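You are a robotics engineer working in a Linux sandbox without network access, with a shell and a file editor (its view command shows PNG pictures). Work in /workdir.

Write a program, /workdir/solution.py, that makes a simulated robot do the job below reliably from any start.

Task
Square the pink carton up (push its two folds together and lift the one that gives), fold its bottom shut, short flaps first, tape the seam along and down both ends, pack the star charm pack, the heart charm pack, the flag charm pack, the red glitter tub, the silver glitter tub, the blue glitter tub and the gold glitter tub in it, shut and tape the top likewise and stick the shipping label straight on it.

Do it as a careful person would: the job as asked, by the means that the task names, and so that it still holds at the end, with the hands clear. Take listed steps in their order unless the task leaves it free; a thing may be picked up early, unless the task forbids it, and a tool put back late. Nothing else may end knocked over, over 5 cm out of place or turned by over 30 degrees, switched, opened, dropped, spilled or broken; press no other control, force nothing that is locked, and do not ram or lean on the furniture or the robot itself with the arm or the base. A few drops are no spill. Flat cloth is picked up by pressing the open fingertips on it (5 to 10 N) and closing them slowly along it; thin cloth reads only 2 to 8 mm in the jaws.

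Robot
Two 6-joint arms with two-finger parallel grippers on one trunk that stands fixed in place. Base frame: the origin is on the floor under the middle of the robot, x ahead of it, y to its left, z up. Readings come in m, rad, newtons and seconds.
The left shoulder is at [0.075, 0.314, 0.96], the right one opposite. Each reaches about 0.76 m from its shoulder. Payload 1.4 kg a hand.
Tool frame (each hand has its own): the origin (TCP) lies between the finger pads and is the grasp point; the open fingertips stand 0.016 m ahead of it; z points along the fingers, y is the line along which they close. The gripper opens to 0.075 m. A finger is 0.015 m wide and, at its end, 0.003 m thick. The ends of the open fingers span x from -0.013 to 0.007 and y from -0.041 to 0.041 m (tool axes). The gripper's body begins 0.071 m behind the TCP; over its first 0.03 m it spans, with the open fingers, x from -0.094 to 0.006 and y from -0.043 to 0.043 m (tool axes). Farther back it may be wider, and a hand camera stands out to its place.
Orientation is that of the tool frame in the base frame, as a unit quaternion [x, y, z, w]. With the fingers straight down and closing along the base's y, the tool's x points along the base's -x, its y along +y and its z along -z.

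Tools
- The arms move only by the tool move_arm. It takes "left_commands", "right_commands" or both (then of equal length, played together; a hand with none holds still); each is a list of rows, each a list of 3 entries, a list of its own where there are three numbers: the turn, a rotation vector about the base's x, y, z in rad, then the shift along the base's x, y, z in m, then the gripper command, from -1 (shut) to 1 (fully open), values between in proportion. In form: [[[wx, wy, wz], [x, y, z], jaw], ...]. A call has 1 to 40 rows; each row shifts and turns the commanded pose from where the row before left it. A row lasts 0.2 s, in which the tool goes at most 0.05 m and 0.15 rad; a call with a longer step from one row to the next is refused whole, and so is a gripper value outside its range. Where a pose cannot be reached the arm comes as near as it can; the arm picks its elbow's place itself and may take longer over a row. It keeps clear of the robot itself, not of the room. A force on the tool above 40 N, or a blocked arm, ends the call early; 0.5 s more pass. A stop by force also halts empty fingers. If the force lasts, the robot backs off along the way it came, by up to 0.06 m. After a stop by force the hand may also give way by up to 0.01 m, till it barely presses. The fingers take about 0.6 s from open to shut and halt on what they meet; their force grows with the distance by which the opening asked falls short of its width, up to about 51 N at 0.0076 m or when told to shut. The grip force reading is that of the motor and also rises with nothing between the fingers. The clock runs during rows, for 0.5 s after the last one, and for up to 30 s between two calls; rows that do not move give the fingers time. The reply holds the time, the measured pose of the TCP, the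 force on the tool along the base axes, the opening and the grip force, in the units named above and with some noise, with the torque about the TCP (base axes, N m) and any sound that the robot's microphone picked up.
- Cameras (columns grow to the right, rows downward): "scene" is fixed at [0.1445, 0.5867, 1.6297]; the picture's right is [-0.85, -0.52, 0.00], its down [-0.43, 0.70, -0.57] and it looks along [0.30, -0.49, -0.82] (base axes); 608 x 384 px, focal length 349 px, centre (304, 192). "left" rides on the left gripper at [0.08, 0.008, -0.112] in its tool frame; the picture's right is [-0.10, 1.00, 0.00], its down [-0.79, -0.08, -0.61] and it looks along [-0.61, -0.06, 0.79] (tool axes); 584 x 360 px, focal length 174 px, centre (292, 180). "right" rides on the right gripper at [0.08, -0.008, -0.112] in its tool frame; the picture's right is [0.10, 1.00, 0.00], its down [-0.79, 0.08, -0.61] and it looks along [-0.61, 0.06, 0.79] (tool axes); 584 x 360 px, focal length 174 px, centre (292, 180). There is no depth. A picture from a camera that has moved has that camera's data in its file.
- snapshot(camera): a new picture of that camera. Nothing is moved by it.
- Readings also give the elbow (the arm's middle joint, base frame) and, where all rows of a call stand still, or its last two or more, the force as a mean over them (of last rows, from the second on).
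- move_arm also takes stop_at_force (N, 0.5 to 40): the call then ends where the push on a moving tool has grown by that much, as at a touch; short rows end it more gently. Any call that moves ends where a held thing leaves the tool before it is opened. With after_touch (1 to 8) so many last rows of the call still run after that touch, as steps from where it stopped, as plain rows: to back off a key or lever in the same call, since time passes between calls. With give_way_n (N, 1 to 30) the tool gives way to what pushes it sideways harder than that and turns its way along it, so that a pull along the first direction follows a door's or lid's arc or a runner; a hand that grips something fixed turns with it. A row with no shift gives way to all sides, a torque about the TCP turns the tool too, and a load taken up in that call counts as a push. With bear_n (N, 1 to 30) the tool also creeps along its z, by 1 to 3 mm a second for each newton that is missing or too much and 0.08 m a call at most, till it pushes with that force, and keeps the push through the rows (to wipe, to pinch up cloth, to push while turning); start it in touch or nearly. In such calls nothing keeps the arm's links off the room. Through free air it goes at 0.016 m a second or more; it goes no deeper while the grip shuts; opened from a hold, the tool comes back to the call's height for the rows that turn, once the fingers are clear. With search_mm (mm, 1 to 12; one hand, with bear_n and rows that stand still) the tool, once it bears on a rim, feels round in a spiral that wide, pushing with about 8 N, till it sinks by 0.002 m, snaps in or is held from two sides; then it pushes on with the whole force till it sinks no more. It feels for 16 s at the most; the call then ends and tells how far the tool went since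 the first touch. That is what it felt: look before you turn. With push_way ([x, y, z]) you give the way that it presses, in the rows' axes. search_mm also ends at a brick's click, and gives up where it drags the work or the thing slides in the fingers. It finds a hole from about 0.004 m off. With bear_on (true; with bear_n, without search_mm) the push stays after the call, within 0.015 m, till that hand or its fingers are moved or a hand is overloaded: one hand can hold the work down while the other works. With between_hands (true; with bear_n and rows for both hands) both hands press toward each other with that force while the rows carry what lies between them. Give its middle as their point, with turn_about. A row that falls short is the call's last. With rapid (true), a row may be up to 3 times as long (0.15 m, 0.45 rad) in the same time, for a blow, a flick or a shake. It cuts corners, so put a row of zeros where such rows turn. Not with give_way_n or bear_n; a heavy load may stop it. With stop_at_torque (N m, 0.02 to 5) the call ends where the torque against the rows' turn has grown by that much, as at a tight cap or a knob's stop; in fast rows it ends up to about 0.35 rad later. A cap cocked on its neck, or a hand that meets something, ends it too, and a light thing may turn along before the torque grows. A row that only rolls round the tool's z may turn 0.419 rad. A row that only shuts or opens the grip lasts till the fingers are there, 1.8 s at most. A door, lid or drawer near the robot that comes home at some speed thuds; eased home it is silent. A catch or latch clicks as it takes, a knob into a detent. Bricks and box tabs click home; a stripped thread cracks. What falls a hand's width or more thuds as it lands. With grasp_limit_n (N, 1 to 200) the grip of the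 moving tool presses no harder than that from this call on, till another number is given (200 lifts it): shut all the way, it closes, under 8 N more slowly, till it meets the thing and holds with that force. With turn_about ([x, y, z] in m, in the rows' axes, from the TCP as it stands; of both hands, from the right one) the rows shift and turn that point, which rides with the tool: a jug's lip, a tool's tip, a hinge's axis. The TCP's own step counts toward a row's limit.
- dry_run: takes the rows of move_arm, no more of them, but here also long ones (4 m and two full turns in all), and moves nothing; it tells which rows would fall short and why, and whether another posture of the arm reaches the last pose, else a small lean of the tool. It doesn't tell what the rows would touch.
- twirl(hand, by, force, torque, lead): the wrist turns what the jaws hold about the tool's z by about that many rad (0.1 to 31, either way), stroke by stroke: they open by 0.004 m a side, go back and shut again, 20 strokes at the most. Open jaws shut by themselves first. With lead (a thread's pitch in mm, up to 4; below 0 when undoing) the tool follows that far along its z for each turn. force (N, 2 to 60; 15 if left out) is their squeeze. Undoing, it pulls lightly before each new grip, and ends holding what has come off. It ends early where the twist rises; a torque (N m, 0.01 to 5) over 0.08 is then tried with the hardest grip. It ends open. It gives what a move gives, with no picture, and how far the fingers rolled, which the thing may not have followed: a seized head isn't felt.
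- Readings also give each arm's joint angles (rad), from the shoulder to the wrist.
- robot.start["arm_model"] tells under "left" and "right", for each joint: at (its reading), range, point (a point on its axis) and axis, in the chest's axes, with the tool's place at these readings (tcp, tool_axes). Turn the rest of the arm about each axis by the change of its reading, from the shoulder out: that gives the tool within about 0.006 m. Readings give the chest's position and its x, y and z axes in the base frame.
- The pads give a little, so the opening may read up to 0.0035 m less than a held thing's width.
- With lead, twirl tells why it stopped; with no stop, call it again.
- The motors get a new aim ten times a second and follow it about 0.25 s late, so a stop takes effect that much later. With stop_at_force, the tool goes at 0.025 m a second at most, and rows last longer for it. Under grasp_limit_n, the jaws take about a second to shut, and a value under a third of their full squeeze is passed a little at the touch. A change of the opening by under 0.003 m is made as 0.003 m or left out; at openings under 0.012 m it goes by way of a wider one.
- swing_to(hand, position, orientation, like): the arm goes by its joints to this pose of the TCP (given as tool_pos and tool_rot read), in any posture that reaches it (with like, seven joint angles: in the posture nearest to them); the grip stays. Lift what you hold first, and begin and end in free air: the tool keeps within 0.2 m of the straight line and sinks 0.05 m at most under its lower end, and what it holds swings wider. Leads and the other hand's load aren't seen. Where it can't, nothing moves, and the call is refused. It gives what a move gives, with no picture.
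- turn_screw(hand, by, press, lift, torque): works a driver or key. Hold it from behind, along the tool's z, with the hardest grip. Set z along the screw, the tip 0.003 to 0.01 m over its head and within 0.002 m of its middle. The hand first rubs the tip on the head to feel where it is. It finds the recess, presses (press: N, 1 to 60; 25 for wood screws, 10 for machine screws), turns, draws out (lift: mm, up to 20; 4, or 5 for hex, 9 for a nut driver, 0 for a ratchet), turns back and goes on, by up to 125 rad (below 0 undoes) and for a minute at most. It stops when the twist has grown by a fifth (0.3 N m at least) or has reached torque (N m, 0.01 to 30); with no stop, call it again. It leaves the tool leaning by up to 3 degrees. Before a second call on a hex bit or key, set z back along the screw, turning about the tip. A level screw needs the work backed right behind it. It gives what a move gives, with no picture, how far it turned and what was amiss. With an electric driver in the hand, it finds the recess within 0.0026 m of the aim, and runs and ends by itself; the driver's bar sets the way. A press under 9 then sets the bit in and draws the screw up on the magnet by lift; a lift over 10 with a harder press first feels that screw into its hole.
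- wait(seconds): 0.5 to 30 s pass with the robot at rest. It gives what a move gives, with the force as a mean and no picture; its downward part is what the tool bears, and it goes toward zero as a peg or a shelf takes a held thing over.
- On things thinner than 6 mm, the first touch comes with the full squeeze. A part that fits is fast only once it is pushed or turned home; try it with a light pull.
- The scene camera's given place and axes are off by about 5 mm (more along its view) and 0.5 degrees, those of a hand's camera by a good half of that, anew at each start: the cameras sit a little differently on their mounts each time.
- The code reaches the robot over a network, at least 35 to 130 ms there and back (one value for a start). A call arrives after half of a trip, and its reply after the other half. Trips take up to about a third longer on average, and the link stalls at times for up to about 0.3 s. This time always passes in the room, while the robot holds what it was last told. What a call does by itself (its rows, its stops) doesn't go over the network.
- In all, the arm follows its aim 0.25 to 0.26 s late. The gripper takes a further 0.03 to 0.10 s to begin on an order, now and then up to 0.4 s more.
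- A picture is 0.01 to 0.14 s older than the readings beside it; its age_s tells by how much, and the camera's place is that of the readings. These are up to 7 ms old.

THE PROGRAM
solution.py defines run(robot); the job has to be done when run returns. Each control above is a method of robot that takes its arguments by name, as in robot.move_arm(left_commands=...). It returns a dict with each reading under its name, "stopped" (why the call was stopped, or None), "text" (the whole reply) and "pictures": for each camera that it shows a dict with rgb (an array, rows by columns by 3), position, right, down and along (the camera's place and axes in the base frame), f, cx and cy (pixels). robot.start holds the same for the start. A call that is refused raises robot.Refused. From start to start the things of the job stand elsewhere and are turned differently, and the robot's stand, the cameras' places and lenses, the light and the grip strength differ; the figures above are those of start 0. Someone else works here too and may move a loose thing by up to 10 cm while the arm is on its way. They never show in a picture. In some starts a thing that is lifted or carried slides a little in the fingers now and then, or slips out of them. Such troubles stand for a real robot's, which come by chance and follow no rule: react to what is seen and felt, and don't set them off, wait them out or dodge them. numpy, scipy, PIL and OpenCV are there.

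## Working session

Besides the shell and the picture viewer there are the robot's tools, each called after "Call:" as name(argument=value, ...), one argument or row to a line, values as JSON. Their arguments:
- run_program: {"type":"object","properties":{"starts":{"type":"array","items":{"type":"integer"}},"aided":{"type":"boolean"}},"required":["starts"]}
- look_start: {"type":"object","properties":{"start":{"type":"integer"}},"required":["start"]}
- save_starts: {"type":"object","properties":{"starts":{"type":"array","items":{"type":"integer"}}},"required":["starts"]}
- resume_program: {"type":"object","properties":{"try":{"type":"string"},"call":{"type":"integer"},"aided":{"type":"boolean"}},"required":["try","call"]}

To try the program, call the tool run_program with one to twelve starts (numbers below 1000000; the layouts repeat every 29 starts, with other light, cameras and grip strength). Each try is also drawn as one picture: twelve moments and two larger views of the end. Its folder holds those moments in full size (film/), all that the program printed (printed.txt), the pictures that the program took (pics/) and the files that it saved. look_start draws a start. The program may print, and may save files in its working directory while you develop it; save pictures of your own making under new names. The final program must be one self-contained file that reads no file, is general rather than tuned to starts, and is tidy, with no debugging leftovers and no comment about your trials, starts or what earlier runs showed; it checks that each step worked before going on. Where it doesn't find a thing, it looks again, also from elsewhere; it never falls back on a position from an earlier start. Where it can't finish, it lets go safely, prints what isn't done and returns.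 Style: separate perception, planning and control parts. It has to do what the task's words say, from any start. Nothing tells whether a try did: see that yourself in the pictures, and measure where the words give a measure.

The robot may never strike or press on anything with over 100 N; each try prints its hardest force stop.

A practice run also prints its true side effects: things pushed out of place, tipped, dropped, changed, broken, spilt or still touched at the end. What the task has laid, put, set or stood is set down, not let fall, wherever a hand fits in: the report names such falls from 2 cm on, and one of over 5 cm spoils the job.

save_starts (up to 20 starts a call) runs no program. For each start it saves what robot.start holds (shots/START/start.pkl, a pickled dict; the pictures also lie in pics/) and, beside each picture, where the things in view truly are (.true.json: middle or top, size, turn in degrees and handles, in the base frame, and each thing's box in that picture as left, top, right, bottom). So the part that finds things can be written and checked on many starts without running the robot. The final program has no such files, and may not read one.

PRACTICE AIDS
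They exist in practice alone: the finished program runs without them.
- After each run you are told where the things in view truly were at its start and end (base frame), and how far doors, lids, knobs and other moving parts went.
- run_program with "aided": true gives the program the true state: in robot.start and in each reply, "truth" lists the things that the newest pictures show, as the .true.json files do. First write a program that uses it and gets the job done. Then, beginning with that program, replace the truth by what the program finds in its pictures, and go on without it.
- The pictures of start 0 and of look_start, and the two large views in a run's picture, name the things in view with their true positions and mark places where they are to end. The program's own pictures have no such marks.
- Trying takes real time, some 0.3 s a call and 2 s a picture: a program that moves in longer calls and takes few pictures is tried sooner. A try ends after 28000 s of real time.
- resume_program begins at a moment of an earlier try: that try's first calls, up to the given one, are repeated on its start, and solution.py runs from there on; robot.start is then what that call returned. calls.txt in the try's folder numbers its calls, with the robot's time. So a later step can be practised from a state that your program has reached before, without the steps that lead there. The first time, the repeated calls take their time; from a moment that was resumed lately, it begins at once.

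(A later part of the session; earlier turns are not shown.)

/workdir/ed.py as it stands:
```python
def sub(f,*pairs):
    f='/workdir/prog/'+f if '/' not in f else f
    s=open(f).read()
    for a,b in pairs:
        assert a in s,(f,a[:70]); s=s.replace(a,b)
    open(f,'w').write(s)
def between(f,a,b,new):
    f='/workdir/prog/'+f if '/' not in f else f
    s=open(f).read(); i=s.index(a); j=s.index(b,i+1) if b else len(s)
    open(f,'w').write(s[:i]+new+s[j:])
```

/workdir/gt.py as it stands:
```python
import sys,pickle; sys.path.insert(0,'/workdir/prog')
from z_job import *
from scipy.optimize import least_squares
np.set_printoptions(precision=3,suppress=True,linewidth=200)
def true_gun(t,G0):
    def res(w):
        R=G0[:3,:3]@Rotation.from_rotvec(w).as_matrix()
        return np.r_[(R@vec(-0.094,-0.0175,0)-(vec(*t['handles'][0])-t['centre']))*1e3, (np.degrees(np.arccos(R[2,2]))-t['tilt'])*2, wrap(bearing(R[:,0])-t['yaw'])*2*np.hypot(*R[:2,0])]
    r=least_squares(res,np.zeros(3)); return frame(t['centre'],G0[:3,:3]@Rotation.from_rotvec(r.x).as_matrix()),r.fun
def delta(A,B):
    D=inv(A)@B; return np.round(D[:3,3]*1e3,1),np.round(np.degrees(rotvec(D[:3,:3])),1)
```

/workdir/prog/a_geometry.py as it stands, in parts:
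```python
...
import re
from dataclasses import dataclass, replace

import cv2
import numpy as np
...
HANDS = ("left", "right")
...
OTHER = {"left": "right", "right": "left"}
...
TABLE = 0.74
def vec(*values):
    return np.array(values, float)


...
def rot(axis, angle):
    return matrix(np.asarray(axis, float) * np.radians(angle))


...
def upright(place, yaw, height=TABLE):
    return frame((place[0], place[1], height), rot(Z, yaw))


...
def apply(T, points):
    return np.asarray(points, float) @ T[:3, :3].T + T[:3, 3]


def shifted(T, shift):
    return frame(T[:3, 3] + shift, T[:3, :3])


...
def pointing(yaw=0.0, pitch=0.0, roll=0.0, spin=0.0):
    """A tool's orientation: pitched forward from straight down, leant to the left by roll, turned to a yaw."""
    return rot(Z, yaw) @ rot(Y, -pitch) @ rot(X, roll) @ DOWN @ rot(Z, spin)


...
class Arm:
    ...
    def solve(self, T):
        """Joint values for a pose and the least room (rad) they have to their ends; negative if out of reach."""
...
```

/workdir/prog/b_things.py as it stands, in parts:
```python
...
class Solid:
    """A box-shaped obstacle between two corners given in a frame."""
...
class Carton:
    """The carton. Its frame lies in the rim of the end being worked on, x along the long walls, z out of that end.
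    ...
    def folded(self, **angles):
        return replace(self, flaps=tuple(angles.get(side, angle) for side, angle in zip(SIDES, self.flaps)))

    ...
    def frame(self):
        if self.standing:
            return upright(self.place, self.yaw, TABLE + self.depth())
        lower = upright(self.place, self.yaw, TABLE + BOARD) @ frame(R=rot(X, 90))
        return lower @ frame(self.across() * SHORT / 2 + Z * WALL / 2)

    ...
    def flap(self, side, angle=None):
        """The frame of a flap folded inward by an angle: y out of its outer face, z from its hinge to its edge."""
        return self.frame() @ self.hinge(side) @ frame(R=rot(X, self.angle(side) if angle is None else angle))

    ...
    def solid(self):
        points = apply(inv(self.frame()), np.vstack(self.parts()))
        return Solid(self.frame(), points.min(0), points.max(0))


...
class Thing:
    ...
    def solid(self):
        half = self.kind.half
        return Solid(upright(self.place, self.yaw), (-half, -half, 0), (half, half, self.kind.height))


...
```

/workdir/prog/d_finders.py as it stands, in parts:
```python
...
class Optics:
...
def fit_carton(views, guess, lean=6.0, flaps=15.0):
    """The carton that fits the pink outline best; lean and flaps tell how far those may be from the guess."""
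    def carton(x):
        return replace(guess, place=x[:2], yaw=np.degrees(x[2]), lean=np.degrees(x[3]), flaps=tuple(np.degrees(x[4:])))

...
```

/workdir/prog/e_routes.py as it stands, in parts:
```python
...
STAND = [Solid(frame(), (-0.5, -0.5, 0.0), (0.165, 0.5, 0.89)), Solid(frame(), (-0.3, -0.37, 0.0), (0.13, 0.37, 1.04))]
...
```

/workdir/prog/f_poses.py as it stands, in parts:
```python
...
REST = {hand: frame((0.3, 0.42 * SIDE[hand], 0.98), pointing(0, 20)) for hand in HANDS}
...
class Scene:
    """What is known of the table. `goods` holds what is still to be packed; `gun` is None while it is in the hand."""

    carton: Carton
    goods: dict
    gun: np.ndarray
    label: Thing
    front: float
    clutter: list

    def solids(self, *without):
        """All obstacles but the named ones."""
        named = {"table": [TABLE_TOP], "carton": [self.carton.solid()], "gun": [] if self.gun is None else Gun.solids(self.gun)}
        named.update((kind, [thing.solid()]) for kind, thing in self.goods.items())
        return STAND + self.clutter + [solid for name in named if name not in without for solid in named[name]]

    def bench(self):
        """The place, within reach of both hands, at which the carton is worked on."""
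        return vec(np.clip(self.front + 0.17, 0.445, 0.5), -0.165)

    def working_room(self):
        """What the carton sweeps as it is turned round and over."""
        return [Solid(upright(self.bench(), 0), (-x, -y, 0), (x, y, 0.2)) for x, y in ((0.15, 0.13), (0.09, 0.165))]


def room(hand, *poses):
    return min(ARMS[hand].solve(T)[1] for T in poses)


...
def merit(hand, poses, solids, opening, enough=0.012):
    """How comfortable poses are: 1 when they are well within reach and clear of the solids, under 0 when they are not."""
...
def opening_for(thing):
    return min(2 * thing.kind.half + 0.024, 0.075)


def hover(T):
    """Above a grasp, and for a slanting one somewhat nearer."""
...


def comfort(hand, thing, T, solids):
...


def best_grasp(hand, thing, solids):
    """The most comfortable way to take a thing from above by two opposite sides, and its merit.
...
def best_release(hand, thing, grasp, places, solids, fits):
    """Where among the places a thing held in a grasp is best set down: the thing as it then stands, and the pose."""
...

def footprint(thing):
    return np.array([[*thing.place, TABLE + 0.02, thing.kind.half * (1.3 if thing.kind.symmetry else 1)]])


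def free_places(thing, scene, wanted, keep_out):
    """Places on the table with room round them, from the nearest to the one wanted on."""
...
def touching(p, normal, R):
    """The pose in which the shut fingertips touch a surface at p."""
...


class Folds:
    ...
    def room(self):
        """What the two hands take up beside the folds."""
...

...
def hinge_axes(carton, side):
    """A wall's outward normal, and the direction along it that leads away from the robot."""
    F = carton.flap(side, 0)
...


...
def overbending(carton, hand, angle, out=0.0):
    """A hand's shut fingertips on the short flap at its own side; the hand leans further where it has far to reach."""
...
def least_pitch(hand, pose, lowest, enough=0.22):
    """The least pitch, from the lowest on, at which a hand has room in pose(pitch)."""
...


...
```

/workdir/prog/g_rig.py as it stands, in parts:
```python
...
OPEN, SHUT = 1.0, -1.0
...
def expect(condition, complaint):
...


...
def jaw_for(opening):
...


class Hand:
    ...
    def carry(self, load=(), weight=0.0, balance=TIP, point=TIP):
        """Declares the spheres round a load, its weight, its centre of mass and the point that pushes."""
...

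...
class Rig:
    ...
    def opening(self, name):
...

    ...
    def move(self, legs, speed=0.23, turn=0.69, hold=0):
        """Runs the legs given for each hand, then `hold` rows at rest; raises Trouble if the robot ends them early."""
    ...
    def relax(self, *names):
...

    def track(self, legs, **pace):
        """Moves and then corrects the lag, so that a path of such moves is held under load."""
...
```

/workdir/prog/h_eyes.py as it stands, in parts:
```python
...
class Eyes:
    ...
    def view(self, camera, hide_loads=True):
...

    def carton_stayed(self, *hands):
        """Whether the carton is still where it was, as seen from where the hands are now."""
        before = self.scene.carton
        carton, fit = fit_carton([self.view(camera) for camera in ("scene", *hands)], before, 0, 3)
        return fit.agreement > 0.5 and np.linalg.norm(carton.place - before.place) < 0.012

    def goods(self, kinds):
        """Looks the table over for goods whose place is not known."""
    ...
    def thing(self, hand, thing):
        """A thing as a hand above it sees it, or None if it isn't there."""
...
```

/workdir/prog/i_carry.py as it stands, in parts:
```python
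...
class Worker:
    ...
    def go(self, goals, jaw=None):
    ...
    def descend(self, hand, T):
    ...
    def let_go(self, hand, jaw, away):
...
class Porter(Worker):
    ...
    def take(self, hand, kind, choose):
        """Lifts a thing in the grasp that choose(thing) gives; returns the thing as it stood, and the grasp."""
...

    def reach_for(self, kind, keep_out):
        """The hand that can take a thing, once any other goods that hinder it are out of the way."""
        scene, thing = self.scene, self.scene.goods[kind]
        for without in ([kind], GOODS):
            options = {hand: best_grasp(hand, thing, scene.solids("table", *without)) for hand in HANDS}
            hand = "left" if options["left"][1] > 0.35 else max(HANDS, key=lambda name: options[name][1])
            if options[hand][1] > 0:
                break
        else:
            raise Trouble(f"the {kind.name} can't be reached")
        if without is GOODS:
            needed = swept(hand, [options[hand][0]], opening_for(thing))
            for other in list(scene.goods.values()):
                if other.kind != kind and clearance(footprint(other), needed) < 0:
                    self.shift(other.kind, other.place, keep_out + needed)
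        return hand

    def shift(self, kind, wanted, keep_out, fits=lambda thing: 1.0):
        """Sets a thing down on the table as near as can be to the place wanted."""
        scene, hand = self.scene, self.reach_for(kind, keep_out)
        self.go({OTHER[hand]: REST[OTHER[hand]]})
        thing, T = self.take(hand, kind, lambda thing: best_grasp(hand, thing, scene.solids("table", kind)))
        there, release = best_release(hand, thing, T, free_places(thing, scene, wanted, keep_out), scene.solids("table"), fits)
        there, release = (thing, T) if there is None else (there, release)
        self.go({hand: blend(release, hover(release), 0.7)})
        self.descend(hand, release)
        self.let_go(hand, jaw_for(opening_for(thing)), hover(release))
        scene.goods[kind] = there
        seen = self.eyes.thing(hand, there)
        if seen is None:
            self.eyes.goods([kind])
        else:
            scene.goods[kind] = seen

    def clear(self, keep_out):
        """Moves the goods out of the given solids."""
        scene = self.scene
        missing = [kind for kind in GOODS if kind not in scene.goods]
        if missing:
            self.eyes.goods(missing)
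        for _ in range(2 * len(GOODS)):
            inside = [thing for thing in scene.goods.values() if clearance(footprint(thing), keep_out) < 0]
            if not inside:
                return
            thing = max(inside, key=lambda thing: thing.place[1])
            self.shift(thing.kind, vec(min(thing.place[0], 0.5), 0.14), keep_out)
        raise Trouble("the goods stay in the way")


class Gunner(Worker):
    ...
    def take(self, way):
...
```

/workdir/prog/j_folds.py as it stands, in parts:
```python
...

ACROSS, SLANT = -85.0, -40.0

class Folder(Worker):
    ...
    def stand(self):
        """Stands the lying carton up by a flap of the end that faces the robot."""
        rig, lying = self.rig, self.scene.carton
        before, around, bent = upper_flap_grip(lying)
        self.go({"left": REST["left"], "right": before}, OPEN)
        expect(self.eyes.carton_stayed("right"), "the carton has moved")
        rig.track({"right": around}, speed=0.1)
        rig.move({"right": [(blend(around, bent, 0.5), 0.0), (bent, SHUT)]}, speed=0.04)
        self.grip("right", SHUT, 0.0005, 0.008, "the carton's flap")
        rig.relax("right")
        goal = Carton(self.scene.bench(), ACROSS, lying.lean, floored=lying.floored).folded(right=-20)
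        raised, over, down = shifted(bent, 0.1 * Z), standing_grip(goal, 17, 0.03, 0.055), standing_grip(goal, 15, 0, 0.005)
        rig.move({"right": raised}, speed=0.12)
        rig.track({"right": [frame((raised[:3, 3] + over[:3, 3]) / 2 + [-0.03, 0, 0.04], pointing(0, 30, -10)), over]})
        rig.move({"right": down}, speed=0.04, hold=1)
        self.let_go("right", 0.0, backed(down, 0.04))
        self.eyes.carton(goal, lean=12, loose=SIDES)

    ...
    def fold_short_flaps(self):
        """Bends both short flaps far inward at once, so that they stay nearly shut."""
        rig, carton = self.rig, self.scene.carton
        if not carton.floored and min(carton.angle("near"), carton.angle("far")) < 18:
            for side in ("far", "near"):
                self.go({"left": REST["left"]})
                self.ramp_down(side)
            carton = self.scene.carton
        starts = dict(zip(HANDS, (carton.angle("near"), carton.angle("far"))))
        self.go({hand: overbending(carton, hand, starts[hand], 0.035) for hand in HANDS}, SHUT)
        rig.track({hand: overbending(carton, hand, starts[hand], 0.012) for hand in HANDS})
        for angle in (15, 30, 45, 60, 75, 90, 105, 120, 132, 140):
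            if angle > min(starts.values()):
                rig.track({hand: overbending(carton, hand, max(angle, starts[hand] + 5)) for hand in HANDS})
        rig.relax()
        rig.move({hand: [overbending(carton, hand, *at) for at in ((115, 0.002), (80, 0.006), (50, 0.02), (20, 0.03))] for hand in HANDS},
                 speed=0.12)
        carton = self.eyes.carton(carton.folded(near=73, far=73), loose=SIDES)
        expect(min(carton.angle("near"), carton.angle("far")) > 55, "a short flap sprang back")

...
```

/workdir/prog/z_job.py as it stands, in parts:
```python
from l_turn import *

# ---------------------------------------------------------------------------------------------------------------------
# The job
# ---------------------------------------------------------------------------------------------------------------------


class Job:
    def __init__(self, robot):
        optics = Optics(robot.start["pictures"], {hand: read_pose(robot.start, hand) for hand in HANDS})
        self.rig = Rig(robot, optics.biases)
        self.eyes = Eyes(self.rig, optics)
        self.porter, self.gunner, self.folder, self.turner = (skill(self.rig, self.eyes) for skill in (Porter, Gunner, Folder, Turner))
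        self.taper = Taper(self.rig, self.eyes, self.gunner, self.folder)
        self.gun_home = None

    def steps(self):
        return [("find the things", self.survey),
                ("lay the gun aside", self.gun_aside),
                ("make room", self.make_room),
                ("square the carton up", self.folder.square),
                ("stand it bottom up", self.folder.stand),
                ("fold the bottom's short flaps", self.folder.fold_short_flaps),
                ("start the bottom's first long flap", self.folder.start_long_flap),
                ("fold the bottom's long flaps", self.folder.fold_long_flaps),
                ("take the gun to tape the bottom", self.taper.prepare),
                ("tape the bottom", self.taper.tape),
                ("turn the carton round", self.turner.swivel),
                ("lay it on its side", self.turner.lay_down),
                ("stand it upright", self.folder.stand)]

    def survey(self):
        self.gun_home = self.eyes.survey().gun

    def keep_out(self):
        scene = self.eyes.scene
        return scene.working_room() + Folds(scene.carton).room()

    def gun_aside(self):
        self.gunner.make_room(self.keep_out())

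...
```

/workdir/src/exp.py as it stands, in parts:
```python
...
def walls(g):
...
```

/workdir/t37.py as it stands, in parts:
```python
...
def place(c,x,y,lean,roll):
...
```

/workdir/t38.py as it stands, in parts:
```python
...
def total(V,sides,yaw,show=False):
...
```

```bash
cd /workdir; cat > t39.py <<'E'
from t38 import *
for yaw in (-85,-78,-72):
    V=np.array([(-.067,.034,22,14,-10,0),(.068,.034,18,14,12,0),(0,.032,5,14,12,0),(-.083,-.022,22,0,0,0),(.083,-.022,22,0,0,0),(-.035,-.021,15,0,0,0),(.035,-.021,8,2,0,0)])
    print(yaw); total(V,[-1,1,1,-1,1,-1,1],yaw,True)
E
python3 t39.py; cat prog/d_finders.py | sed -n 60,184p
```

```text
-85
star charm pack -1 [-67.  34.  22.  14. -10.   0.] box 2.2 item 1000.0 reach 0.12
heart charm pack 1 [68. 34. 18. 14. 12.  0.] box -2.3 item 33.1 reach 0.48
flag charm pack 1 [ 0. 32.  5. 14. 12.  0.] box 2.6 item 8.8 reach 0.39
red glitter tub -1 [-83. -22.  22.   0.   0.   0.] box 3.7 item 1.0 reach 0.26
silver glitter tub 1 [ 83. -22.  22.   0.   0.   0.] box 3.7 item 0.6 reach 0.06
blue glitter tub -1 [-35. -21.  15.   0.   0.   0.] box 5.0 item 0.5 reach 0.22
gold glitter tub 1 [ 35. -21.   8.   2.   0.   0.] box 3.4 item 3.6 reach 0.10
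-78
star charm pack -1 [-67.  34.  22.  14. -10.   0.] box 2.2 item 1000.0 reach 0.25
heart charm pack 1 [68. 34. 18. 14. 12.  0.] box -2.3 item 33.1 reach 0.41
flag charm pack 1 [ 0. 32.  5. 14. 12.  0.] box 2.6 item 8.8 reach 0.42
red glitter tub -1 [-83. -22.  22.   0.   0.   0.] box 3.7 item 1.0 reach 0.24
silver glitter tub 1 [ 83. -22.  22.   0.   0.   0.] box 3.7 item 0.6 reach 0.13
blue glitter tub -1 [-35. -21.  15.   0.   0.   0.] box 5.0 item 0.5 reach 0.16
gold glitter tub 1 [ 35. -21.   8.   2.   0.   0.] box 3.4 item 3.6 reach 0.14
-72
star charm pack -1 [-67.  34.  22.  14. -10.   0.] box 2.2 item 1000.0 reach 0.36
heart charm pack 1 [68. 34. 18. 14. 12.  0.] box -2.3 item 33.1 reach 0.30
flag charm pack 1 [ 0. 32.  5. 14. 12.  0.] box 2.6 item 8.8 reach 0.38
red glitter tub -1 [-83. -22.  22.   0.   0.   0.] box 3.7 item 1.0 reach 0.17
silver glitter tub 1 [ 83. -22.  22.   0.   0.   0.] box 3.7 item 0.6 reach 0.19
blue glitter tub -1 [-35. -21.  15.   0.   0.   0.] box 5.0 item 0.5 reach 0.10
gold glitter tub 1 [ 35. -21.   8.   2.   0.   0.] box 3.4 item 3.6 reach 0.17
            priors += [spread(self.OFFSET_SPREAD, [0.0025] * 3), mount.covariance + spread([0.001] * 3, [0.005] * 3)]
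        joints = {}
        for view in views:
            if view.camera in HANDS:
                q = ARMS[view.camera].solve(view.given @ inv(self.given[view.camera]))[0]
                joints[view] = q + ARMS[view.camera].sag(q)

        def model(x):
            self.biases = {hand: self.bias(hand, values) for hand, values in zip(HANDS, x[9:].reshape(2, 15))}
            self.scene, poses = twist(x[3:9]), []
            for view in views:
                bias = self.biases.get(view.camera)
                poses.append(shifted(bias.arm.pose(joints[view] + bias.offsets), bias.shift) @ bias.mount if bias
                             else view.given @ self.scene)
            return {"lit pink": replace(carton, place=x[:2], yaw=np.degrees(x[2])).upper_face()}, poses

        fit = fit_outline(model, np.array(start), block_diag(*priors), views, (30, 30, 20, 12, 7, 4, 3, 3))
        for view, pose in zip(views, model(fit.values)[1]):
            view.pose = pose
        return replace(carton, place=fit.values[:2], yaw=np.degrees(fit.values[2])), fit.agreement


def find_thing(views, kind, low, high, taken=(), base=TABLE):
    """The best match for a kind of thing within an area, and its score."""
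    def yaws(first, last, step):
        return np.arange(first, last, step) if kind.symmetry else [0.0]

    height, margin = base + kind.height, kind.half + 0.015
    plan = Plan(views, np.subtract(low, margin), np.add(high, margin), height, 0.002)
    place, yaw, _ = plan.match(kind.zones, kind.shape, yaws(-kind.symmetry / 2, kind.symmetry / 2, 9), taken)
    plan = Plan(views, place - margin - 0.025, place + margin + 0.025, height, 0.001)
    place, yaw, score = plan.match(kind.zones, kind.shape, yaws(yaw - 9, yaw + 10, 1.5), taken)
    return Thing(kind, place, yaw), score


def find_goods(views, kinds, low, high, taken):
    """Those of the goods that are found in an area; the silver tub comes last, as the other tubs' rims resemble it."""
    found = {}
    for kind in sorted(kinds, key=lambda kind: "silver" in kind.name):
        thing, score = find_thing(views, kind, low, high, taken + [other.place for other in found.values()])
        if score > 0.62:
            found[kind] = thing
    return found


def search_carton(views, guess, span, turn):
    """The place and yaw, roughly, at which the carton's shape covers the most pink and the least else."""
    masks = []
    for view in views:
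        pink = view.layer("pink")[0] * view.clear
        masks.append(cv2.resize(2 * pink - view.clear, None, fx=0.25, fy=0.25, interpolation=cv2.INTER_AREA) / (pink.sum() + 500))
    best = -np.inf, guess
    for yaw in guess.yaw + np.arange(-turn, turn + 1, 7.5):
        corners = np.vstack(replace(guess, yaw=yaw).parts())
        for shift in grid((-span, -span), (span + 0.001, span + 0.001), 0.0, 0.02).reshape(-1, 3):
            score = 0
            for view, mask in zip(views, masks):
                hull = cv2.convexHull((view.project(corners + shift).clip(-2e4, 2e4) * 4).astype(np.int32))
                score += mask[cv2.fillConvexPoly(np.zeros(mask.shape, np.uint8), hull, 1, shift=4) > 0].sum()
            if score > best[0]:
                best = score, replace(guess, place=guess.place + shift[:2], yaw=yaw)
    return best[1]


def fit_carton(views, guess, lean=6.0, flaps=15.0):
    """The carton that fits the pink outline best; lean and flaps tell how far those may be from the guess."""
    def carton(x):
        return replace(guess, place=x[:2], yaw=np.degrees(x[2]), lean=np.degrees(x[3]), flaps=tuple(np.degrees(x[4:])))

    start = np.r_[guess.place, np.radians([guess.yaw, guess.lean, *guess.flaps])]
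    prior = spread(0.02, 0.02, np.radians([8, lean, *np.broadcast_to(flaps, 4)]) + 1e-4)
    poses = [view.pose for view in views]
    fit = fit_outline(lambda x: ({"pink": carton(x).parts()}, poses), start, prior, views, (20, 14, 9, 6, 4, 3), (0.0015, 0.004))
    return carton(fit.values), fit


def flap_angle(views, carton, side):
    """The angle at which the edges of a flap, whose cut faces stand out pale, lie best on edges in the pictures."""
    half, angles = (LONG if side in HANDS else SHORT) / 2 - SLOT, np.arange(-45, 96, 1.5)
    edges = [(x, 0, FLAP) for x in np.linspace(0.004 - half, half - 0.004, 30)]
    edges += [(x, BOARD / 2, z) for x in (-half, half) for z in np.linspace(0.025, FLAP - 0.004, 8)]
    points, score = np.array([apply(carton.flap(side, angle), edges) for angle in angles]), 0
    for view in views:
        pixels = view.project(points)
        score = score + ((sample(view.edges(), pixels) - 0.3) * (sample(view.clear, pixels) > 0.99)).sum(1)
    return angles[score.argmax()] - 2


def fit_gun(views, guess, held=False):
    """The gun's pose, from the outlines of its roll and handle; lying on the table it has but three freedoms."""
    prior = spread(0.008, 0.003, 0.008, 0.015, 0.08, 0.015) if held else spread(0.012, 0.012, 1e-4, 1e-4, 1e-4, 0.12)
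    poses = [view.pose for view in views]
    fit = fit_outline(lambda x: (Gun.parts(guess @ twist(x)), poses), np.zeros(6), prior, views, (14, 9, 6, 4, 3))
    return guess @ twist(fit.values), fit


def find_gun(views, low, high):
    """The pose of the gun lying anywhere in an area, and the score of the match."""
    roll, score = find_thing(views, ROLL, low, high)
    plan = Plan(views, roll.place - 0.22, roll.place + 0.22, Gun.HEIGHT + 0.01, 0.003)
    handle = np.array([(x, Gun.HANDLE_Y, 0) for x in np.linspace(-0.14, -0.04, 12)])
    poses = [upright(roll.place, yaw, Gun.HEIGHT) @ frame(-Gun.HUB) for yaw in range(-180, 180, 2)]
    pixels = (np.array([apply(G, handle)[:, :2] for G in poses]) - plan.points[0, 0, :2]) / plan.step
    blue = sample(cv2.GaussianBlur(plan.layer("blue"), (0, 0), 2), pixels[..., ::-1]).mean(1)
    return fit_gun(views, poses[blue.argmax()])[0], min(score, 2 * blue.max())


def survey_table(views, known):
    """The x of the table's front edge, and boxes round all that stands on it besides the known solids."""
    plan = Plan(views, (0.17, -0.95), (0.9, 0.6), TABLE, 0.004)
    wood = plan.layer("wood")[:, 70:-70].mean(1)
    front = plan.points[np.flatnonzero(wood[:80] > 0.5 * wood.max()).max(), 0, 0] + plan.step
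    taken = (cv2.blur(plan.layer("not table"), (3, 3)) > 0.4) & (abs(plan.points[..., 0] - front - 0.225) < 0.205)
    for solid in known:
        taken &= solid.distance(plan.points) > 0.012 + min(0.06, 1.1 * (solid.corners()[:, 2].max() - TABLE))
    taken = cv2.morphologyEx(np.uint8(taken), cv2.MORPH_CLOSE, np.ones((3, 3)))
    count, labels = cv2.connectedComponents(cv2.morphologyEx(taken, cv2.MORPH_OPEN, np.ones((5, 5))))
    solids = []
    for blob in (plan.points[labels == label] for label in range(1, count)):
        low, size = blob.min(0), np.ptp(blob, axis=0)
        if size[1] > 0.3 and low[0] > front + 0.3:
            solids.append(Solid(frame(low, rot(Y, 18)), (0, 0, 0), (0.1, size[1], 0.31)))
        elif len(blob) > 80:
            solids.append(Solid(frame(low), (0, 0, 0), size + 0.09 * Z))
    return front, solids
```

```bash
cd /workdir; cat dry.py; ls runs/049_start10/film
```

```text
"""kinematic dry run with oracle eyes: python3 dry.py [-f FIRST_STEP] [-l LAST] START.."""
import sys,os,pickle,time,traceback
sys.path.insert(0,'/workdir/prog')
from z_job import *
import z_job,h_eyes
np.set_printoptions(precision=3,suppress=True,linewidth=220)
W=pickle.load(open('/workdir/worlds.pkl','rb'))
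MODS=[m for m in list(sys.modules.values()) if '/prog/' in (getattr(m,'__file__',None) or '')]
def soft(ok,why):
    if not ok and ('reach' in why or 'room' in why): raise Trouble(why)
for m in MODS:
    m.expect=soft; m.flap_angle=lambda v,c,s:c.angle(s); m.fit_gun=lambda v,g,**k:(g,Fit(0,0,1,99)); m.fit_carton=lambda v,g,*a:(g,Fit(0,0,1,99))
class Fake:
    class Refused(Exception): pass
    def __init__(s,n):
        s.start=pickle.load(open(f'/workdir/shots/{n%29}/start.pkl','rb')); s.now={k:v for k,v in s.start.items() if k!='pictures'}
        s.T={h:read_pose(s.now,h) for h in HANDS}; s.worst={}; s.job=None
    def note(s,key,v,more=''):
        if v<s.worst.get(key,(9,))[0]:
            f=[f for f in traceback.extract_stack() if '/prog/' in f.filename and f.name not in('move','play','track','travel','go','anchor')][-1]; s.worst[key]=(v,f'{f.name}:{f.lineno}{more and chr(47)+more}')
    def put(s):
        B={}
        for h in HANDS:
            q,r=ARMS[h].solve(s.T[h]); s.note('room '+h[0],r)
            s.now[h+'_tool_pos']=s.T[h][:3,3].tolist(); s.now[h+'_tool_rot']=Rotation.from_matrix(s.T[h][:3,:3]).as_quat().tolist()
            H=s.job.rig.hands[h]; B[h]=spheres_at(h,H.bias.true(s.T[h],-H.effort(H.aim,NO_PUSH)/Arm.STIFFNESS),s.now[h+'_width'],H.load)
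            sc=s.job.eyes.scene
            if sc:
                s.note('clutter',clearance(B[h],sc.clutter+STAND),f'{h[0]}{np.argmin([clearance(b[None],sc.clutter+STAND) for b in B[h]])}' if clearance(B[h],sc.clutter+STAND)<0.01 else '')
                others=sc.solids('table','carton')[len(STAND)+len(sc.clutter):]
                if others: s.note('things',clearance(B[h][[0,1,2,3,4,-1]],others))
        big=lambda b:b[b[:,3]>0.015]
        s.note('arms',clearance(big(B['left']),STAND[:0]+[Solid(frame(),(9,9,9),(10,10,10))],big(B['right'])))
    def move_arm(s,**k):
        n=max(map(len,k.values()))
        for i in range(n):
            for key,rows in k.items():
                h=key[:-9]; w,d,j=rows[i]; assert len(rows)==n and np.linalg.norm(d)<=0.05 and np.linalg.norm(w)<=0.15,(w,d)
                s.T[h]=frame(s.T[h][:3,3]+d,matrix(w)@s.T[h][:3,:3]); s.now[h+'_width']=(j+1)*0.0375
            s.put()
        s.now['time']+=0.2*n+0.6; s.now['stopped']=None
        return dict(s.now)
    def swing_to(s,hand,position,orientation): s.T[hand]=frame(position,Rotation.from_quat(orientation).as_matrix()); s.put(); return dict(s.now)
    def wait(s,seconds): s.now['time']+=seconds; return dict(s.now)
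def world(n):
    w=W[n]
    if isinstance(w,Scene): return copy.deepcopy(w)
    c,G,goods,front,S,label=w; return Scene(c,{g.kind:g for g in goods},G,label,front,S+feeder(label))
def oracle(job,n):
    e=job.eyes
    def survey():
        job.rig.travel(REST,UNSURVEYED,OPEN); e.scene=world(n); return e.scene
    z_job.Seam.feel=lambda *a:0; z_job.Seam.miss=lambda *a:0*Z
    e.survey=survey; e.view=lambda *c:None; job.gunner.look=lambda:None; job.taper.start=lambda seam:job.rig.move({'right':[seam.gun(s)@job.gunner.held for s in (Seam.READY,Seam.START)]}); e.thing=lambda h,t:t; e.goods=lambda k:None
    if hasattr(sys.modules['__main__'],'more'): more(job)
exec(open('/workdir/dry_more.py').read()) if os.path.exists('/workdir/dry_more.py') else None
if __name__=='__main__':
  a=sys.argv[1:]; first=last=None; every='-v' in a; a=[x for x in a if x!='-v']
  if '-l' in a: k=a.index('-l'); last=a[k+1]; del a[k:k+2]
  if '-f' in a: k=a.index('-f'); first=a[k+1]; del a[k:k+2]
  for n in (map(int,a) if a else W):
    r=Fake(n); job=r.job=Job(r); oracle(job,n); t0=time.time(); out=[]; on=not first
    for words,step in job.steps():
        r.worst={}; on=on or first in words
        try: step()
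        except Trouble as e: out.append(f'   TROUBLE {words}: {e} {[f"{f.name}:{f.lineno}" for f in traceback.extract_tb(e.__traceback__)][1:4]}'); break
        lim={'room l':0.1,'room r':0.1,'clutter':0.004,'things':0.0,'arms':0.012}
        bad=[f'{k} {v:.3f}@{w}' for k,(v,w) in r.worst.items() if v<lim[k] or every]
        if bad and on: out.append(f'   {words}: '+', '.join(bad))
        if last and last in words: break
    print(n,f"t={r.now['time']:.0f} cpu={time.time()-t0:.0f}",*out,sep='\n' if out else ' ')
00_377s.png
01_448s.png
02_452s.png
03_460s.png
04_473s.png
05_478s.png
06_482s.png
07_489s.png
08_497s.png
09_508s.png
10_518s.png
11_527s.png
```

```bash
cd /workdir; cat ed.py; python3 - <<'E'
from ed import *
sub('f_poses.py',('''def footprint(thing):''','''def stowing_grasp(thing, solids):
    """The best grasp in which the right hand leans over a thing nearly as it has to inside the carton, and its merit."""
    best = -np.inf, None
    for slack, worth in ((0, 1), (6, 0.8), (-6, 0.8), (11, 0.5), (-11, 0.5)):
        for yaw in thing.yaw + np.arange(0, 360, thing.kind.symmetry or 15):
            if best[0] < worth:
                T = upright(thing.place, yaw) @ frame(Stowage.grip(thing.kind) * Z, pointing(0, slack - Stowage.SLOTS[thing.kind][3]))
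                value = comfort("right", thing, T, solids)
                best = max(best, (min(value, value * worth), T), key=lambda option: option[0])
    return best[::-1]


def footprint(thing):'''))
open('prog/f_poses.py','a').write('''

def flaring(carton, hand, angle, off=0.0):
    """A hand's shut fingertips on the inner face of the short flap at its own side, and the push that bends it out."""
    side = "near" if hand == "left" else "far"
    F = carton.flap(side, angle)
    point = apply(F, (0, -BOARD / 2 - off, 0.06)) - 0.01 * hinge_axes(carton, side)[1]

    def pose(pitch):
        return touching(point, -F[:3, 1], pointing(carton.yaw + 90 - 15 * (hand == "left"), pitch))

    return pose(least_pitch(hand, pose, 27 if hand == "left" else 15)), F[:3, 1] * (0 if off else 1 - 0.06 * angle)


class Stowage:
    """How the goods lie in the carton, in one layer, and how the right hand gets them there between the walls.

    A slot is (x, y, yaw, the hand's lean along the carton, its lean across it), in the carton's frame.
    """

    SLOTS = dict(zip(GOODS, [(-0.067, 0.034, -10, 22, 14), (0.068, 0.031, 12, 18, 14), (0.001, 0.033, 12, 5, 14),
                             (-0.083, -0.023, 0, 22, 0), (0.083, -0.023, 0, 22, 0), (-0.034, -0.022, 0, 15, 0),
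                             (0.034, -0.021, 0, 8, 2)]))
    FLOOR = 2 * BOARD

    @staticmethod
    def grip(kind):
        return 0.025 if kind.symmetry else 0.029

    @classmethod
    def way(cls, carton, kind):
        """Poses from above the flaps down to where the thing is let go."""
        x, y, yaw, lean, roll = cls.SLOTS[kind]
        R = rot(Z, yaw) @ rot(X, roll) @ pointing(180 * (x > 0), -lean)
        return [upright(carton.place, carton.yaw, TABLE + cls.FLOOR + cls.grip(kind)) @ frame(p, R)
                for p in ((0.8 * x, 0, 0.19), (0.85 * x, 0.3 * y, 0.09), (x, 0.9 * y, 0.045), (x, y, 0.006))]
''')
E
cat > t40.py <<'E'
from gt import *
import time
for bx,front in ((0.445,0.25),(0.5,0.37)):
  c=Carton(vec(bx,-0.165),-78,floored=True).folded(near=-28,far=-28,right=-16)
  print([np.round([room('right',T) for T in Stowage.way(c,k)],2).tolist() for k in GOODS])
  print([[round(room(h,flaring(c,h,a)[0]),2) for a in (0,-30,-60)] for h in HANDS])
  S=STAND+[c.solid()]
  for k,yaw in ((GOODS[3],0),(GOODS[0],0),(GOODS[0],30),(GOODS[0],60),(GOODS[2],0)):
    print(bx,k.name,yaw); t0=time.time()
    for y in (0.16,0.13,0.1,0.07,0.04):
        print('  y',y,' '.join('%5.2f'%max(-1,stowing_grasp(Thing(k,vec(x,y),yaw),S)[1]) for x in np.arange(0.3,0.62,0.03)))
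E
python3 t40.py
```

```text
def sub(f,*pairs):
    f='/workdir/prog/'+f if '/' not in f else f
    s=open(f).read()
    for a,b in pairs:
        assert a in s,(f,a[:70]); s=s.replace(a,b)
    open(f,'w').write(s)
def between(f,a,b,new):
    f='/workdir/prog/'+f if '/' not in f else f
    s=open(f).read(); i=s.index(a); j=s.index(b,i+1) if b else len(s)
    open(f,'w').write(s[:i]+new+s[j:])
[[0.28, 0.27, 0.25, 0.25], [0.51, 0.49, 0.46, 0.45], [0.52, 0.55, 0.53, 0.53], [0.26, 0.44, 0.4, 0.4], [0.12, 0.5, 0.69, 0.69], [0.2, 0.5, 0.49, 0.49], [0.15, 0.54, 0.71, 0.71]]
[[np.float64(0.55), np.float64(0.66), np.float64(0.79)], [np.float64(0.64), np.float64(0.64), np.float64(0.7)]]
0.445 red glitter tub 0
  y 0.16  1.00  0.88  0.51  0.60 -1.00 -1.00 -1.00 -1.00 -1.00 -1.00 -1.00
  y 0.13  1.00  1.00  0.80  0.87  0.65  0.39 -1.00 -1.00 -1.00 -1.00 -1.00
  y 0.1  1.00  1.00  0.99  0.79  0.52  0.31  0.12 -1.00 -1.00 -1.00 -1.00
  y 0.07  0.80  1.00  1.00  1.00  1.00  0.96  0.16 -1.00 -1.00 -1.00 -1.00
  y 0.04  1.00  1.00  1.00  1.00  0.89  0.80  0.72  0.49 -1.00 -1.00 -1.00
0.445 star charm pack 0
  y 0.16  0.03  0.11  0.02 -1.00 -1.00 -1.00 -1.00 -1.00 -1.00 -1.00 -1.00
  y 0.13  0.13  0.15 -1.00 -1.00 -1.00 -1.00 -1.00 -1.00 -1.00 -1.00 -1.00
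  y 0.1  0.13  0.06 -1.00 -1.00 -1.00 -1.00 -1.00 -1.00 -1.00 -1.00 -1.00
  y 0.07  0.30  0.00 -1.00 -1.00 -1.00 -1.00 -1.00 -1.00 -1.00 -1.00 -1.00
  y 0.04  0.50  0.21 -1.00 -1.00 -1.00 -1.00 -1.00 -1.00 -1.00 -1.00 -1.00
0.445 star charm pack 30
  y 0.16  0.14  0.33  0.51  0.60 -1.00 -1.00 -1.00 -1.00 -1.00 -1.00 -1.00
  y 0.13  0.30  0.50  0.69  0.87 -0.57 -1.00 -1.00 -1.00 -1.00 -1.00 -1.00
  y 0.1  0.32  0.40  0.35  0.37  0.11 -1.00 -1.00 -1.00 -1.00 -1.00 -1.00
  y 0.07  0.41  0.29  0.09 -1.00 -1.00 -1.00 -1.00 -1.00 -1.00 -1.00 -1.00
  y 0.04  0.78  0.37  0.09 -0.55 -1.00 -1.00 -1.00 -1.00 -1.00 -1.00 -1.00
0.445 star charm pack 60
  y 0.16  0.07 -1.00 -1.00 -1.00 -1.00 -1.00 -1.00 -1.00 -1.00 -1.00 -1.00
  y 0.13  0.72  0.14 -1.00 -1.00 -1.00 -1.00 -1.00 -1.00 -1.00 -1.00 -1.00
  y 0.1  1.00  0.80  0.80  0.84  0.21 -1.00 -1.00 -1.00 -1.00 -1.00 -1.00
  y 0.07  0.80  1.00  1.00  1.00  1.00  1.00  0.19 -1.00 -1.00 -1.00 -1.00
  y 0.04  0.80  1.00  1.00  1.00  0.89  0.80  0.70  0.27 -1.00 -1.00 -1.00
0.445 flag charm pack 0
  y 0.16  0.17  0.07 -1.00 -1.00 -1.00 -1.00 -1.00 -1.00 -1.00 -1.00 -1.00
  y 0.13  0.50  0.26 -1.00 -1.00 -1.00 -1.00 -1.00 -1.00 -1.00 -1.00 -1.00
  y 0.1  0.80  0.62  0.41 -1.00 -1.00 -1.00 -1.00 -1.00 -1.00 -1.00 -1.00
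  y 0.07  1.00  0.80  0.70  0.47 -1.00 -1.00 -1.00 -1.00 -1.00 -1.00 -1.00
  y 0.04  1.00  0.83  0.31 -0.08 -0.60 -1.00 -1.00 -1.00 -1.00 -1.00 -1.00
[[0.31, 0.3, 0.28, 0.28], [0.45, 0.44, 0.41, 0.41], [0.45, 0.49, 0.48, 0.48], [0.08, 0.47, 0.44, 0.44], [-0.05, 0.37, 0.57, 0.64], [0.0, 0.42, 0.51, 0.51], [-0.03, 0.41, 0.6, 0.66]]
[[np.float64(0.32), np.float64(0.57), np.float64(0.72)], [np.float64(0.52), np.float64(0.52), np.float64(0.57)]]
0.5 red glitter tub 0
  y 0.16  1.00  0.88  0.51  0.60 -1.00 -1.00 -1.00 -1.00 -1.00 -1.00 -1.00
  y 0.13  1.00  1.00  0.80  0.87  0.65  0.39 -1.00 -1.00 -1.00 -1.00 -1.00
  y 0.1  1.00  1.00  1.00  0.79  0.52  0.31  0.12 -1.00 -1.00 -1.00 -1.00
  y 0.07  1.00  1.00  1.00  1.00  1.00  0.96  0.16 -1.00 -1.00 -1.00 -1.00
  y 0.04  1.00  1.00  1.00  1.00  1.00  1.00  0.80  0.70 -1.00 -1.00 -1.00
0.5 star charm pack 0
  y 0.16  0.03  0.11  0.02 -1.00 -1.00 -1.00 -1.00 -1.00 -1.00 -1.00 -1.00
  y 0.13  0.13  0.15 -1.00 -1.00 -1.00 -1.00 -1.00 -1.00 -1.00 -1.00 -1.00
  y 0.1  0.13  0.06 -1.00 -1.00 -1.00 -1.00 -1.00 -1.00 -1.00 -1.00 -1.00
  y 0.07  0.30  0.00 -1.00 -1.00 -1.00 -1.00 -1.00 -1.00 -1.00 -1.00 -1.00
  y 0.04  0.50  0.29 -1.00 -1.00 -1.00 -1.00 -1.00 -1.00 -1.00 -1.00 -1.00
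0.5 star charm pack 30
  y 0.16  0.14  0.33  0.51  0.60 -1.00 -1.00 -1.00 -1.00 -1.00 -1.00 -1.00
  y 0.13  0.30  0.50  0.69  0.87  0.15 -1.00 -1.00 -1.00 -1.00 -1.00 -1.00
  y 0.1  0.49  0.48  0.63  0.57  0.34 -1.00 -1.00 -1.00 -1.00 -1.00 -1.00
  y 0.07  0.41  0.29  0.09 -0.66 -1.00 -1.00 -1.00 -1.00 -1.00 -1.00 -1.00
  y 0.04  0.78  0.65  0.42  0.06 -1.00 -1.00 -1.00 -1.00 -1.00 -1.00 -1.00
0.5 star charm pack 60
  y 0.16  0.07 -1.00 -1.00 -1.00 -1.00 -1.00 -1.00 -1.00 -1.00 -1.00 -1.00
  y 0.13  0.72  0.14 -1.00 -1.00 -1.00 -1.00 -1.00 -1.00 -1.00 -1.00 -1.00
  y 0.1  1.00  0.80  0.80  0.84  0.21 -1.00 -1.00 -1.00 -1.00 -1.00 -1.00
  y 0.07  1.00  1.00  1.00  1.00  1.00  1.00  0.19 -1.00 -1.00 -1.00 -1.00
  y 0.04  0.80  1.00  1.00  1.00  1.00  1.00  0.80  0.70 -1.00 -1.00 -1.00
0.5 flag charm pack 0
  y 0.16  0.17  0.07 -1.00 -1.00 -1.00 -1.00 -1.00 -1.00 -1.00 -1.00 -1.00
  y 0.13  0.50  0.26 -1.00 -1.00 -1.00 -1.00 -1.00 -1.00 -1.00 -1.00 -1.00
  y 0.1  0.80  0.62  0.41 -1.00 -1.00 -1.00 -1.00 -1.00 -1.00 -1.00 -1.00
  y 0.07  1.00  0.80  0.70  0.47 -1.00 -1.00 -1.00 -1.00 -1.00 -1.00 -1.00
  y 0.04  1.00  1.00  0.80  0.58  0.17 -1.00 -1.00 -1.00 -1.00 -1.00 -1.00
```

```bash
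cd /workdir; python3 - <<'E'
from ed import *
between('f_poses.py','''        R = rot(Z, yaw) @ rot(X, roll) @ pointing(180 * (x > 0), -lean)''',None,'''        stations = ((0.8 * x, 0, 0.19), 14), ((0.85 * x, 0.3 * y, 0.09), max(roll, 5)), ((x, 0.9 * y, 0.045), roll), ((x, y, 0.006), roll)
        floor = upright(carton.place, carton.yaw, TABLE + cls.FLOOR + cls.grip(kind))
        return [floor @ frame(p, rot(Z, yaw) @ rot(X, across) @ pointing(180 * (x > 0), -lean)) for p, across in stations]
''')
sub('f_poses.py',('''    clutter: list

''','''    clutter: list
    packed: tuple = ()

'''),('''`goods` holds what is still to be packed; `gun` is None while it is in the hand."""''','''`goods` holds what stands on it; `gun` is None while it is in the hand."""'''),
('''

def room(hand, *poses):''','''
    def missing(self):
        return [kind for kind in GOODS if kind not in self.goods and kind not in self.packed]


def room(hand, *poses):'''))
sub('h_eyes.py',('''    def carton_stayed(self, *hands):
        """Whether the carton is still where it was, as seen from where the hands are now."""
        before = self.scene.carton
        carton, fit = fit_carton([self.view(camera) for camera in ("scene", *hands)], before, 0, 3)
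        return fit.agreement > 0.5 and np.linalg.norm(carton.place - before.place) < 0.012
''','''    def glance(self, *hands):
        """The carton as seen from where the hands are now, or None if it isn't about where it was."""
        carton, fit = fit_carton([self.view(camera) for camera in ("scene", *hands)], self.scene.carton, 0, 3)
        return carton if fit.agreement > 0.5 else None

    def carton_stayed(self, *hands):
        carton = self.glance(*hands)
        return carton is not None and np.linalg.norm(carton.place - self.scene.carton.place) < 0.012
'''))
sub('i_carry.py',('''        missing = [kind for kind in GOODS if kind not in scene.goods]
        if missing:
            self.eyes.goods(missing)
''','''        if scene.missing():
            self.eyes.goods(scene.missing())
'''),
('''        """Sets a thing down on the table as near as can be to the place wanted."""
        scene, hand = self.scene, self.reach_for(kind, keep_out)
        self.go({OTHER[hand]: REST[OTHER[hand]]})
        thing, T = self.take(hand, kind, lambda thing: best_grasp(hand, thing, scene.solids("table", kind)))
        there, release = best_release(hand, thing, T, free_places(thing, scene, wanted, keep_out), scene.solids("table"), fits)
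        there, release = (thing, T) if there is None else (there, release)
''','''        """Sets a thing down on the table as near as can be to the place wanted, unless no place there fits."""
        scene, hand = self.scene, self.reach_for(kind, keep_out)
        thing, solids = scene.goods[kind], scene.solids("table", kind)
        places = free_places(thing, scene, wanted, keep_out)
        if best_release(hand, thing, best_grasp(hand, thing, solids)[0], places, solids, fits)[0] is None:
            return
        self.go({OTHER[hand]: REST[OTHER[hand]]})
        thing, T = self.take(hand, kind, lambda thing: best_grasp(hand, thing, scene.solids("table", kind)))
        there, release = best_release(hand, thing, T, places, solids, fits)
        there, release = (thing, T) if there is None else (there, release)
'''),
('''        self.descend(hand, release)
        self.let_go(hand, jaw_for(opening_for(thing)), hover(release))''','''        self.descend(hand, release)
        self.check_hold(hand, kind)
        self.let_go(hand, jaw_for(opening_for(thing)), hover(release))'''),
('''    def reach_for(self''','''    def check_hold(self, hand, kind):
        expect(self.rig.opening(hand) > 2 * kind.half - 0.0045, f"the {kind.name} has slipped out")

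    def reach_for(self'''))
open('prog/m_pack.py','w').write('''from l_turn import *

# ---------------------------------------------------------------------------------------------------------------------
# Control: packing
# ---------------------------------------------------------------------------------------------------------------------


class Packer(Worker):
    """Packs the goods with the right hand, to which the left one brings those that it can't take where they stand."""

    def __init__(self, rig, eyes, porter):
        super().__init__(rig, eyes)
        self.porter = porter

    def flare(self):
        """Bends both short flaps outward at once, which makes room for the hand."""
        rig, carton = self.rig, self.scene.carton
        starts = dict(zip(HANDS, (carton.angle("near"), carton.angle("far"))))
        ready = {hand: flaring(carton, hand, starts[hand], 0.014)[0] for hand in HANDS}
        self.go({hand: shifted(T, 0.045 * Z) for hand, T in ready.items()}, SHUT)
        expect(self.eyes.carton_stayed(*HANDS), "the carton has moved")
        rig.track(ready, speed=0.1)
        for angle in (-8, -25, -42, -54, -60):
            rig.track({hand: flaring(carton, hand, min(angle, starts[hand])) for hand in HANDS}, speed=0.08)
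        rig.relax()
        back = {hand: flaring(carton, hand, -25, 0.008)[0] for hand in HANDS}
        rig.move({hand: [flaring(carton, hand, -42, 0.002)[0], T, shifted(T, 0.05 * Z)] for hand, T in back.items()}, speed=0.1)
        carton = self.eyes.carton(carton.folded(near=-27, far=-27), loose=SIDES)
        expect(max(carton.angle("near"), carton.angle("far")) < -17, "a short flap sprang back")

    def grasp(self, thing):
        return stowing_grasp(thing, self.scene.solids("table", thing.kind))

    def bring(self, kind):
        """Has a thing set down beside the carton, if need be after clearing that place."""
        scene = self.scene
        spot, keep_out = vec(max(0.38, scene.front + 0.06), 0.075), [scene.carton.solid()]
        for crowded in (False, True):
            if self.grasp(scene.goods[kind])[1] > 0.3:
                return
            if crowded:
                self.porter.clear(keep_out + [Solid(upright(spot, 0), (-0.1, -0.1, 0), (0.08, 0.08, 0.1))])
            self.porter.shift(kind, spot, keep_out, lambda thing: self.grasp(thing)[1])

    def stow(self, kind):
        rig, scene = self.rig, self.scene
        if kind not in scene.goods:
            self.eyes.goods([kind])
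        self.bring(kind)
        self.go({"left": REST["left"]})
        self.porter.take("right", kind, self.grasp)
        self.go({"right": Stowage.way(scene.carton, kind)[0]})
        scene.carton = self.eyes.glance("right") or self.eyes.carton(scene.carton, ["left"], lean=2)
        *way, down = Stowage.way(scene.carton, kind)
        for T in way:
            rig.track({"right": T}, speed=0.12)
        rig.move({"right": down}, speed=0.05, hold=1)
        self.porter.check_hold("right", kind)
        rig.hands["right"].carry()
        scene.packed += (kind,)
        rig.move({"right": jaw_for(2 * kind.half + 0.008)}, hold=2)
        rig.move({"right": way[::-1]}, speed=0.12)
''')
sub('z_job.py',('from l_turn','from m_pack'),('''        self.gun_home = None
''','''        self.packer = Packer(self.rig, self.eyes, self.porter)
        self.gun_home = None
'''),('''self.folder.stand)]
''','''self.folder.stand),
                ("open its top wide", self.packer.flare),
                *((f"pack the {kind.name}", partial(self.packer.stow, kind)) for kind in GOODS),
                ("fold the top's short flaps", self.folder.fold_short_flaps),
                ("start the top's first long flap", self.folder.start_long_flap),
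                ("fold the top's long flaps", self.folder.fold_long_flaps),
                ("take the gun to tape the top", self.taper.prepare),
                ("tape the top", self.taper.tape)]
'''))
sub('a_geometry.py',('from dataclasses import dataclass, replace\n','from dataclasses import dataclass, replace\nfrom functools import partial\n'))
sub('j_folds.py',('ACROSS, SLANT = -85.0, -40.0','ACROSS, PACKING, SLANT = -85.0, -78.0, -40.0'),
('Carton(self.scene.bench(), ACROSS, lying.lean,','Carton(self.scene.bench(), PACKING if lying.floored else ACROSS, lying.lean,'),
('for angle in (15, 30, 45, 60, 75, 90, 105, 120, 132, 140):','for angle in (-15, 0, 15, 30, 45, 60, 75, 90, 105, 120, 132, 140)[:-1 if carton.floored else None]:'))
E
export OMP_NUM_THREADS=1; python3 dry.py -f upright 0 1 4 6 7 8 > /tmp/a.txt & python3 dry.py -f upright 10 14 19 20 24 28 > /tmp/b.txt; wait; cat /tmp/a.txt /tmp/b.txt
```

```text
0
t=689 cpu=25
   TROUBLE fold the top's short flaps: the right hand can't reach where it has to go ['fold_short_flaps:85', 'go:19', 'travel:191']
1
t=367 cpu=11
   TROUBLE open its top wide: the left hand can't reach where it has to go ['flare:20', 'go:19', 'travel:191']
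4
t=665 cpu=24
   TROUBLE fold the top's short flaps: the right hand can't reach where it has to go ['fold_short_flaps:85', 'go:19', 'travel:191']
6
t=682 cpu=21
   pack the star charm pack: clutter 0.000@descend:25/l7
   TROUBLE fold the top's short flaps: the right hand can't reach where it has to go ['fold_short_flaps:85', 'go:19', 'travel:191']
7
t=851 cpu=27
   pack the star charm pack: clutter -0.005@let_go:35/l4
   TROUBLE fold the top's short flaps: the right hand can't reach where it has to go ['fold_short_flaps:85', 'go:19', 'travel:191']
8
t=366 cpu=10
   TROUBLE open its top wide: the left hand can't reach where it has to go ['flare:20', 'go:19', 'travel:191']
10
t=360 cpu=10
   TROUBLE open its top wide: the left hand can't reach where it has to go ['flare:20', 'go:19', 'travel:191']
14
t=366 cpu=11
   TROUBLE open its top wide: the left hand can't reach where it has to go ['flare:20', 'go:19', 'travel:191']
19
t=383 cpu=11
   TROUBLE open its top wide: the left hand can't reach where it has to go ['flare:20', 'go:19', 'travel:191']
20
t=365 cpu=10
   TROUBLE open its top wide: the left hand can't reach where it has to go ['flare:20', 'go:19', 'travel:191']
24
t=184 cpu=5
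   TROUBLE take the gun to tape the bottom: the right hand can't reach where it has to go ['prepare:39', 'take_for_taping:162', 'carry_to:197']
28
t=749 cpu=23
   pack the flag charm pack: clutter 0.001@descend:24/r10
   TROUBLE fold the top's short flaps: the right hand can't reach where it has to go ['fold_short_flaps:85', 'go:19', 'travel:191']
```

```bash
cd /workdir; cat > t41.py <<'E'
from gt import *
for bx in (0.445,0.5):
 for yaw in (-85,-78):
  c=Carton(vec(bx,-0.165),yaw,floored=True).folded(near=-28,far=-28,right=-16)
  for h in HANDS:
    print(bx,yaw,h,[round(room(h,overbending(c,h,a,o)),2).item() for a,o in ((-28,.035),(-28,.012),(-15,0),(0,0.035),(0,0),(30,0),(60,0),(90,0),(132,0))], ARMS[h].solve(overbending(c,h,-28,.035))[0])
print(Arm.LOW,Arm.HIGH)
E
python3 t41.py
```

```text
0.445 -85 left [1.19, 1.28, 1.21, 1.21, 1.17, 1.09, 1.0, 1.0, 1.12] [ 0.633  0.384  1.866  0.201  1.464 -0.624]
0.445 -85 right [-0.1, -0.02, 0.27, 0.01, 0.32, 0.43, 0.52, 0.55, 0.51] [-0.392  0.305  2.045  0.526  0.707 -2.158]
0.445 -78 left [1.11, 1.21, 1.22, 1.23, 1.18, 1.12, 1.02, 1.01, 1.14] [ 0.697  0.329  1.944  0.171  1.584 -0.48 ]
0.445 -78 right [-0.26, -0.19, -0.1, -0.16, -0.03, 0.29, 0.37, 0.4, 0.37] [-0.376  0.442  1.84   0.719  0.686 -2.321]
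0.5 -85 left [1.24, 1.19, 1.06, 1.12, 0.97, 0.79, 0.68, 0.68, 0.83] [ 0.559  0.544  1.622  0.292  1.417 -0.681]
0.5 -85 right [-0.02, 0.05, 0.29, 0.07, 0.33, 0.43, 0.5, 0.53, 0.5] [-0.338  0.465  1.819  0.532  0.723 -2.079]
0.5 -78 left [1.3, 1.23, 1.14, 1.16, 1.04, 0.85, 0.72, 0.71, 0.86] [ 0.613  0.48   1.725  0.24   1.53  -0.544]
0.5 -78 right [-0.19, -0.12, -0.04, -0.1, 0.01, 0.29, 0.36, 0.38, 0.36] [-0.328  0.608  1.581  0.754  0.694 -2.246]
[-2.583 -1.536  0.035 -1.536  0.035 -2.059] [3.019 2.059 3.054 1.536 3.107 2.059]
```

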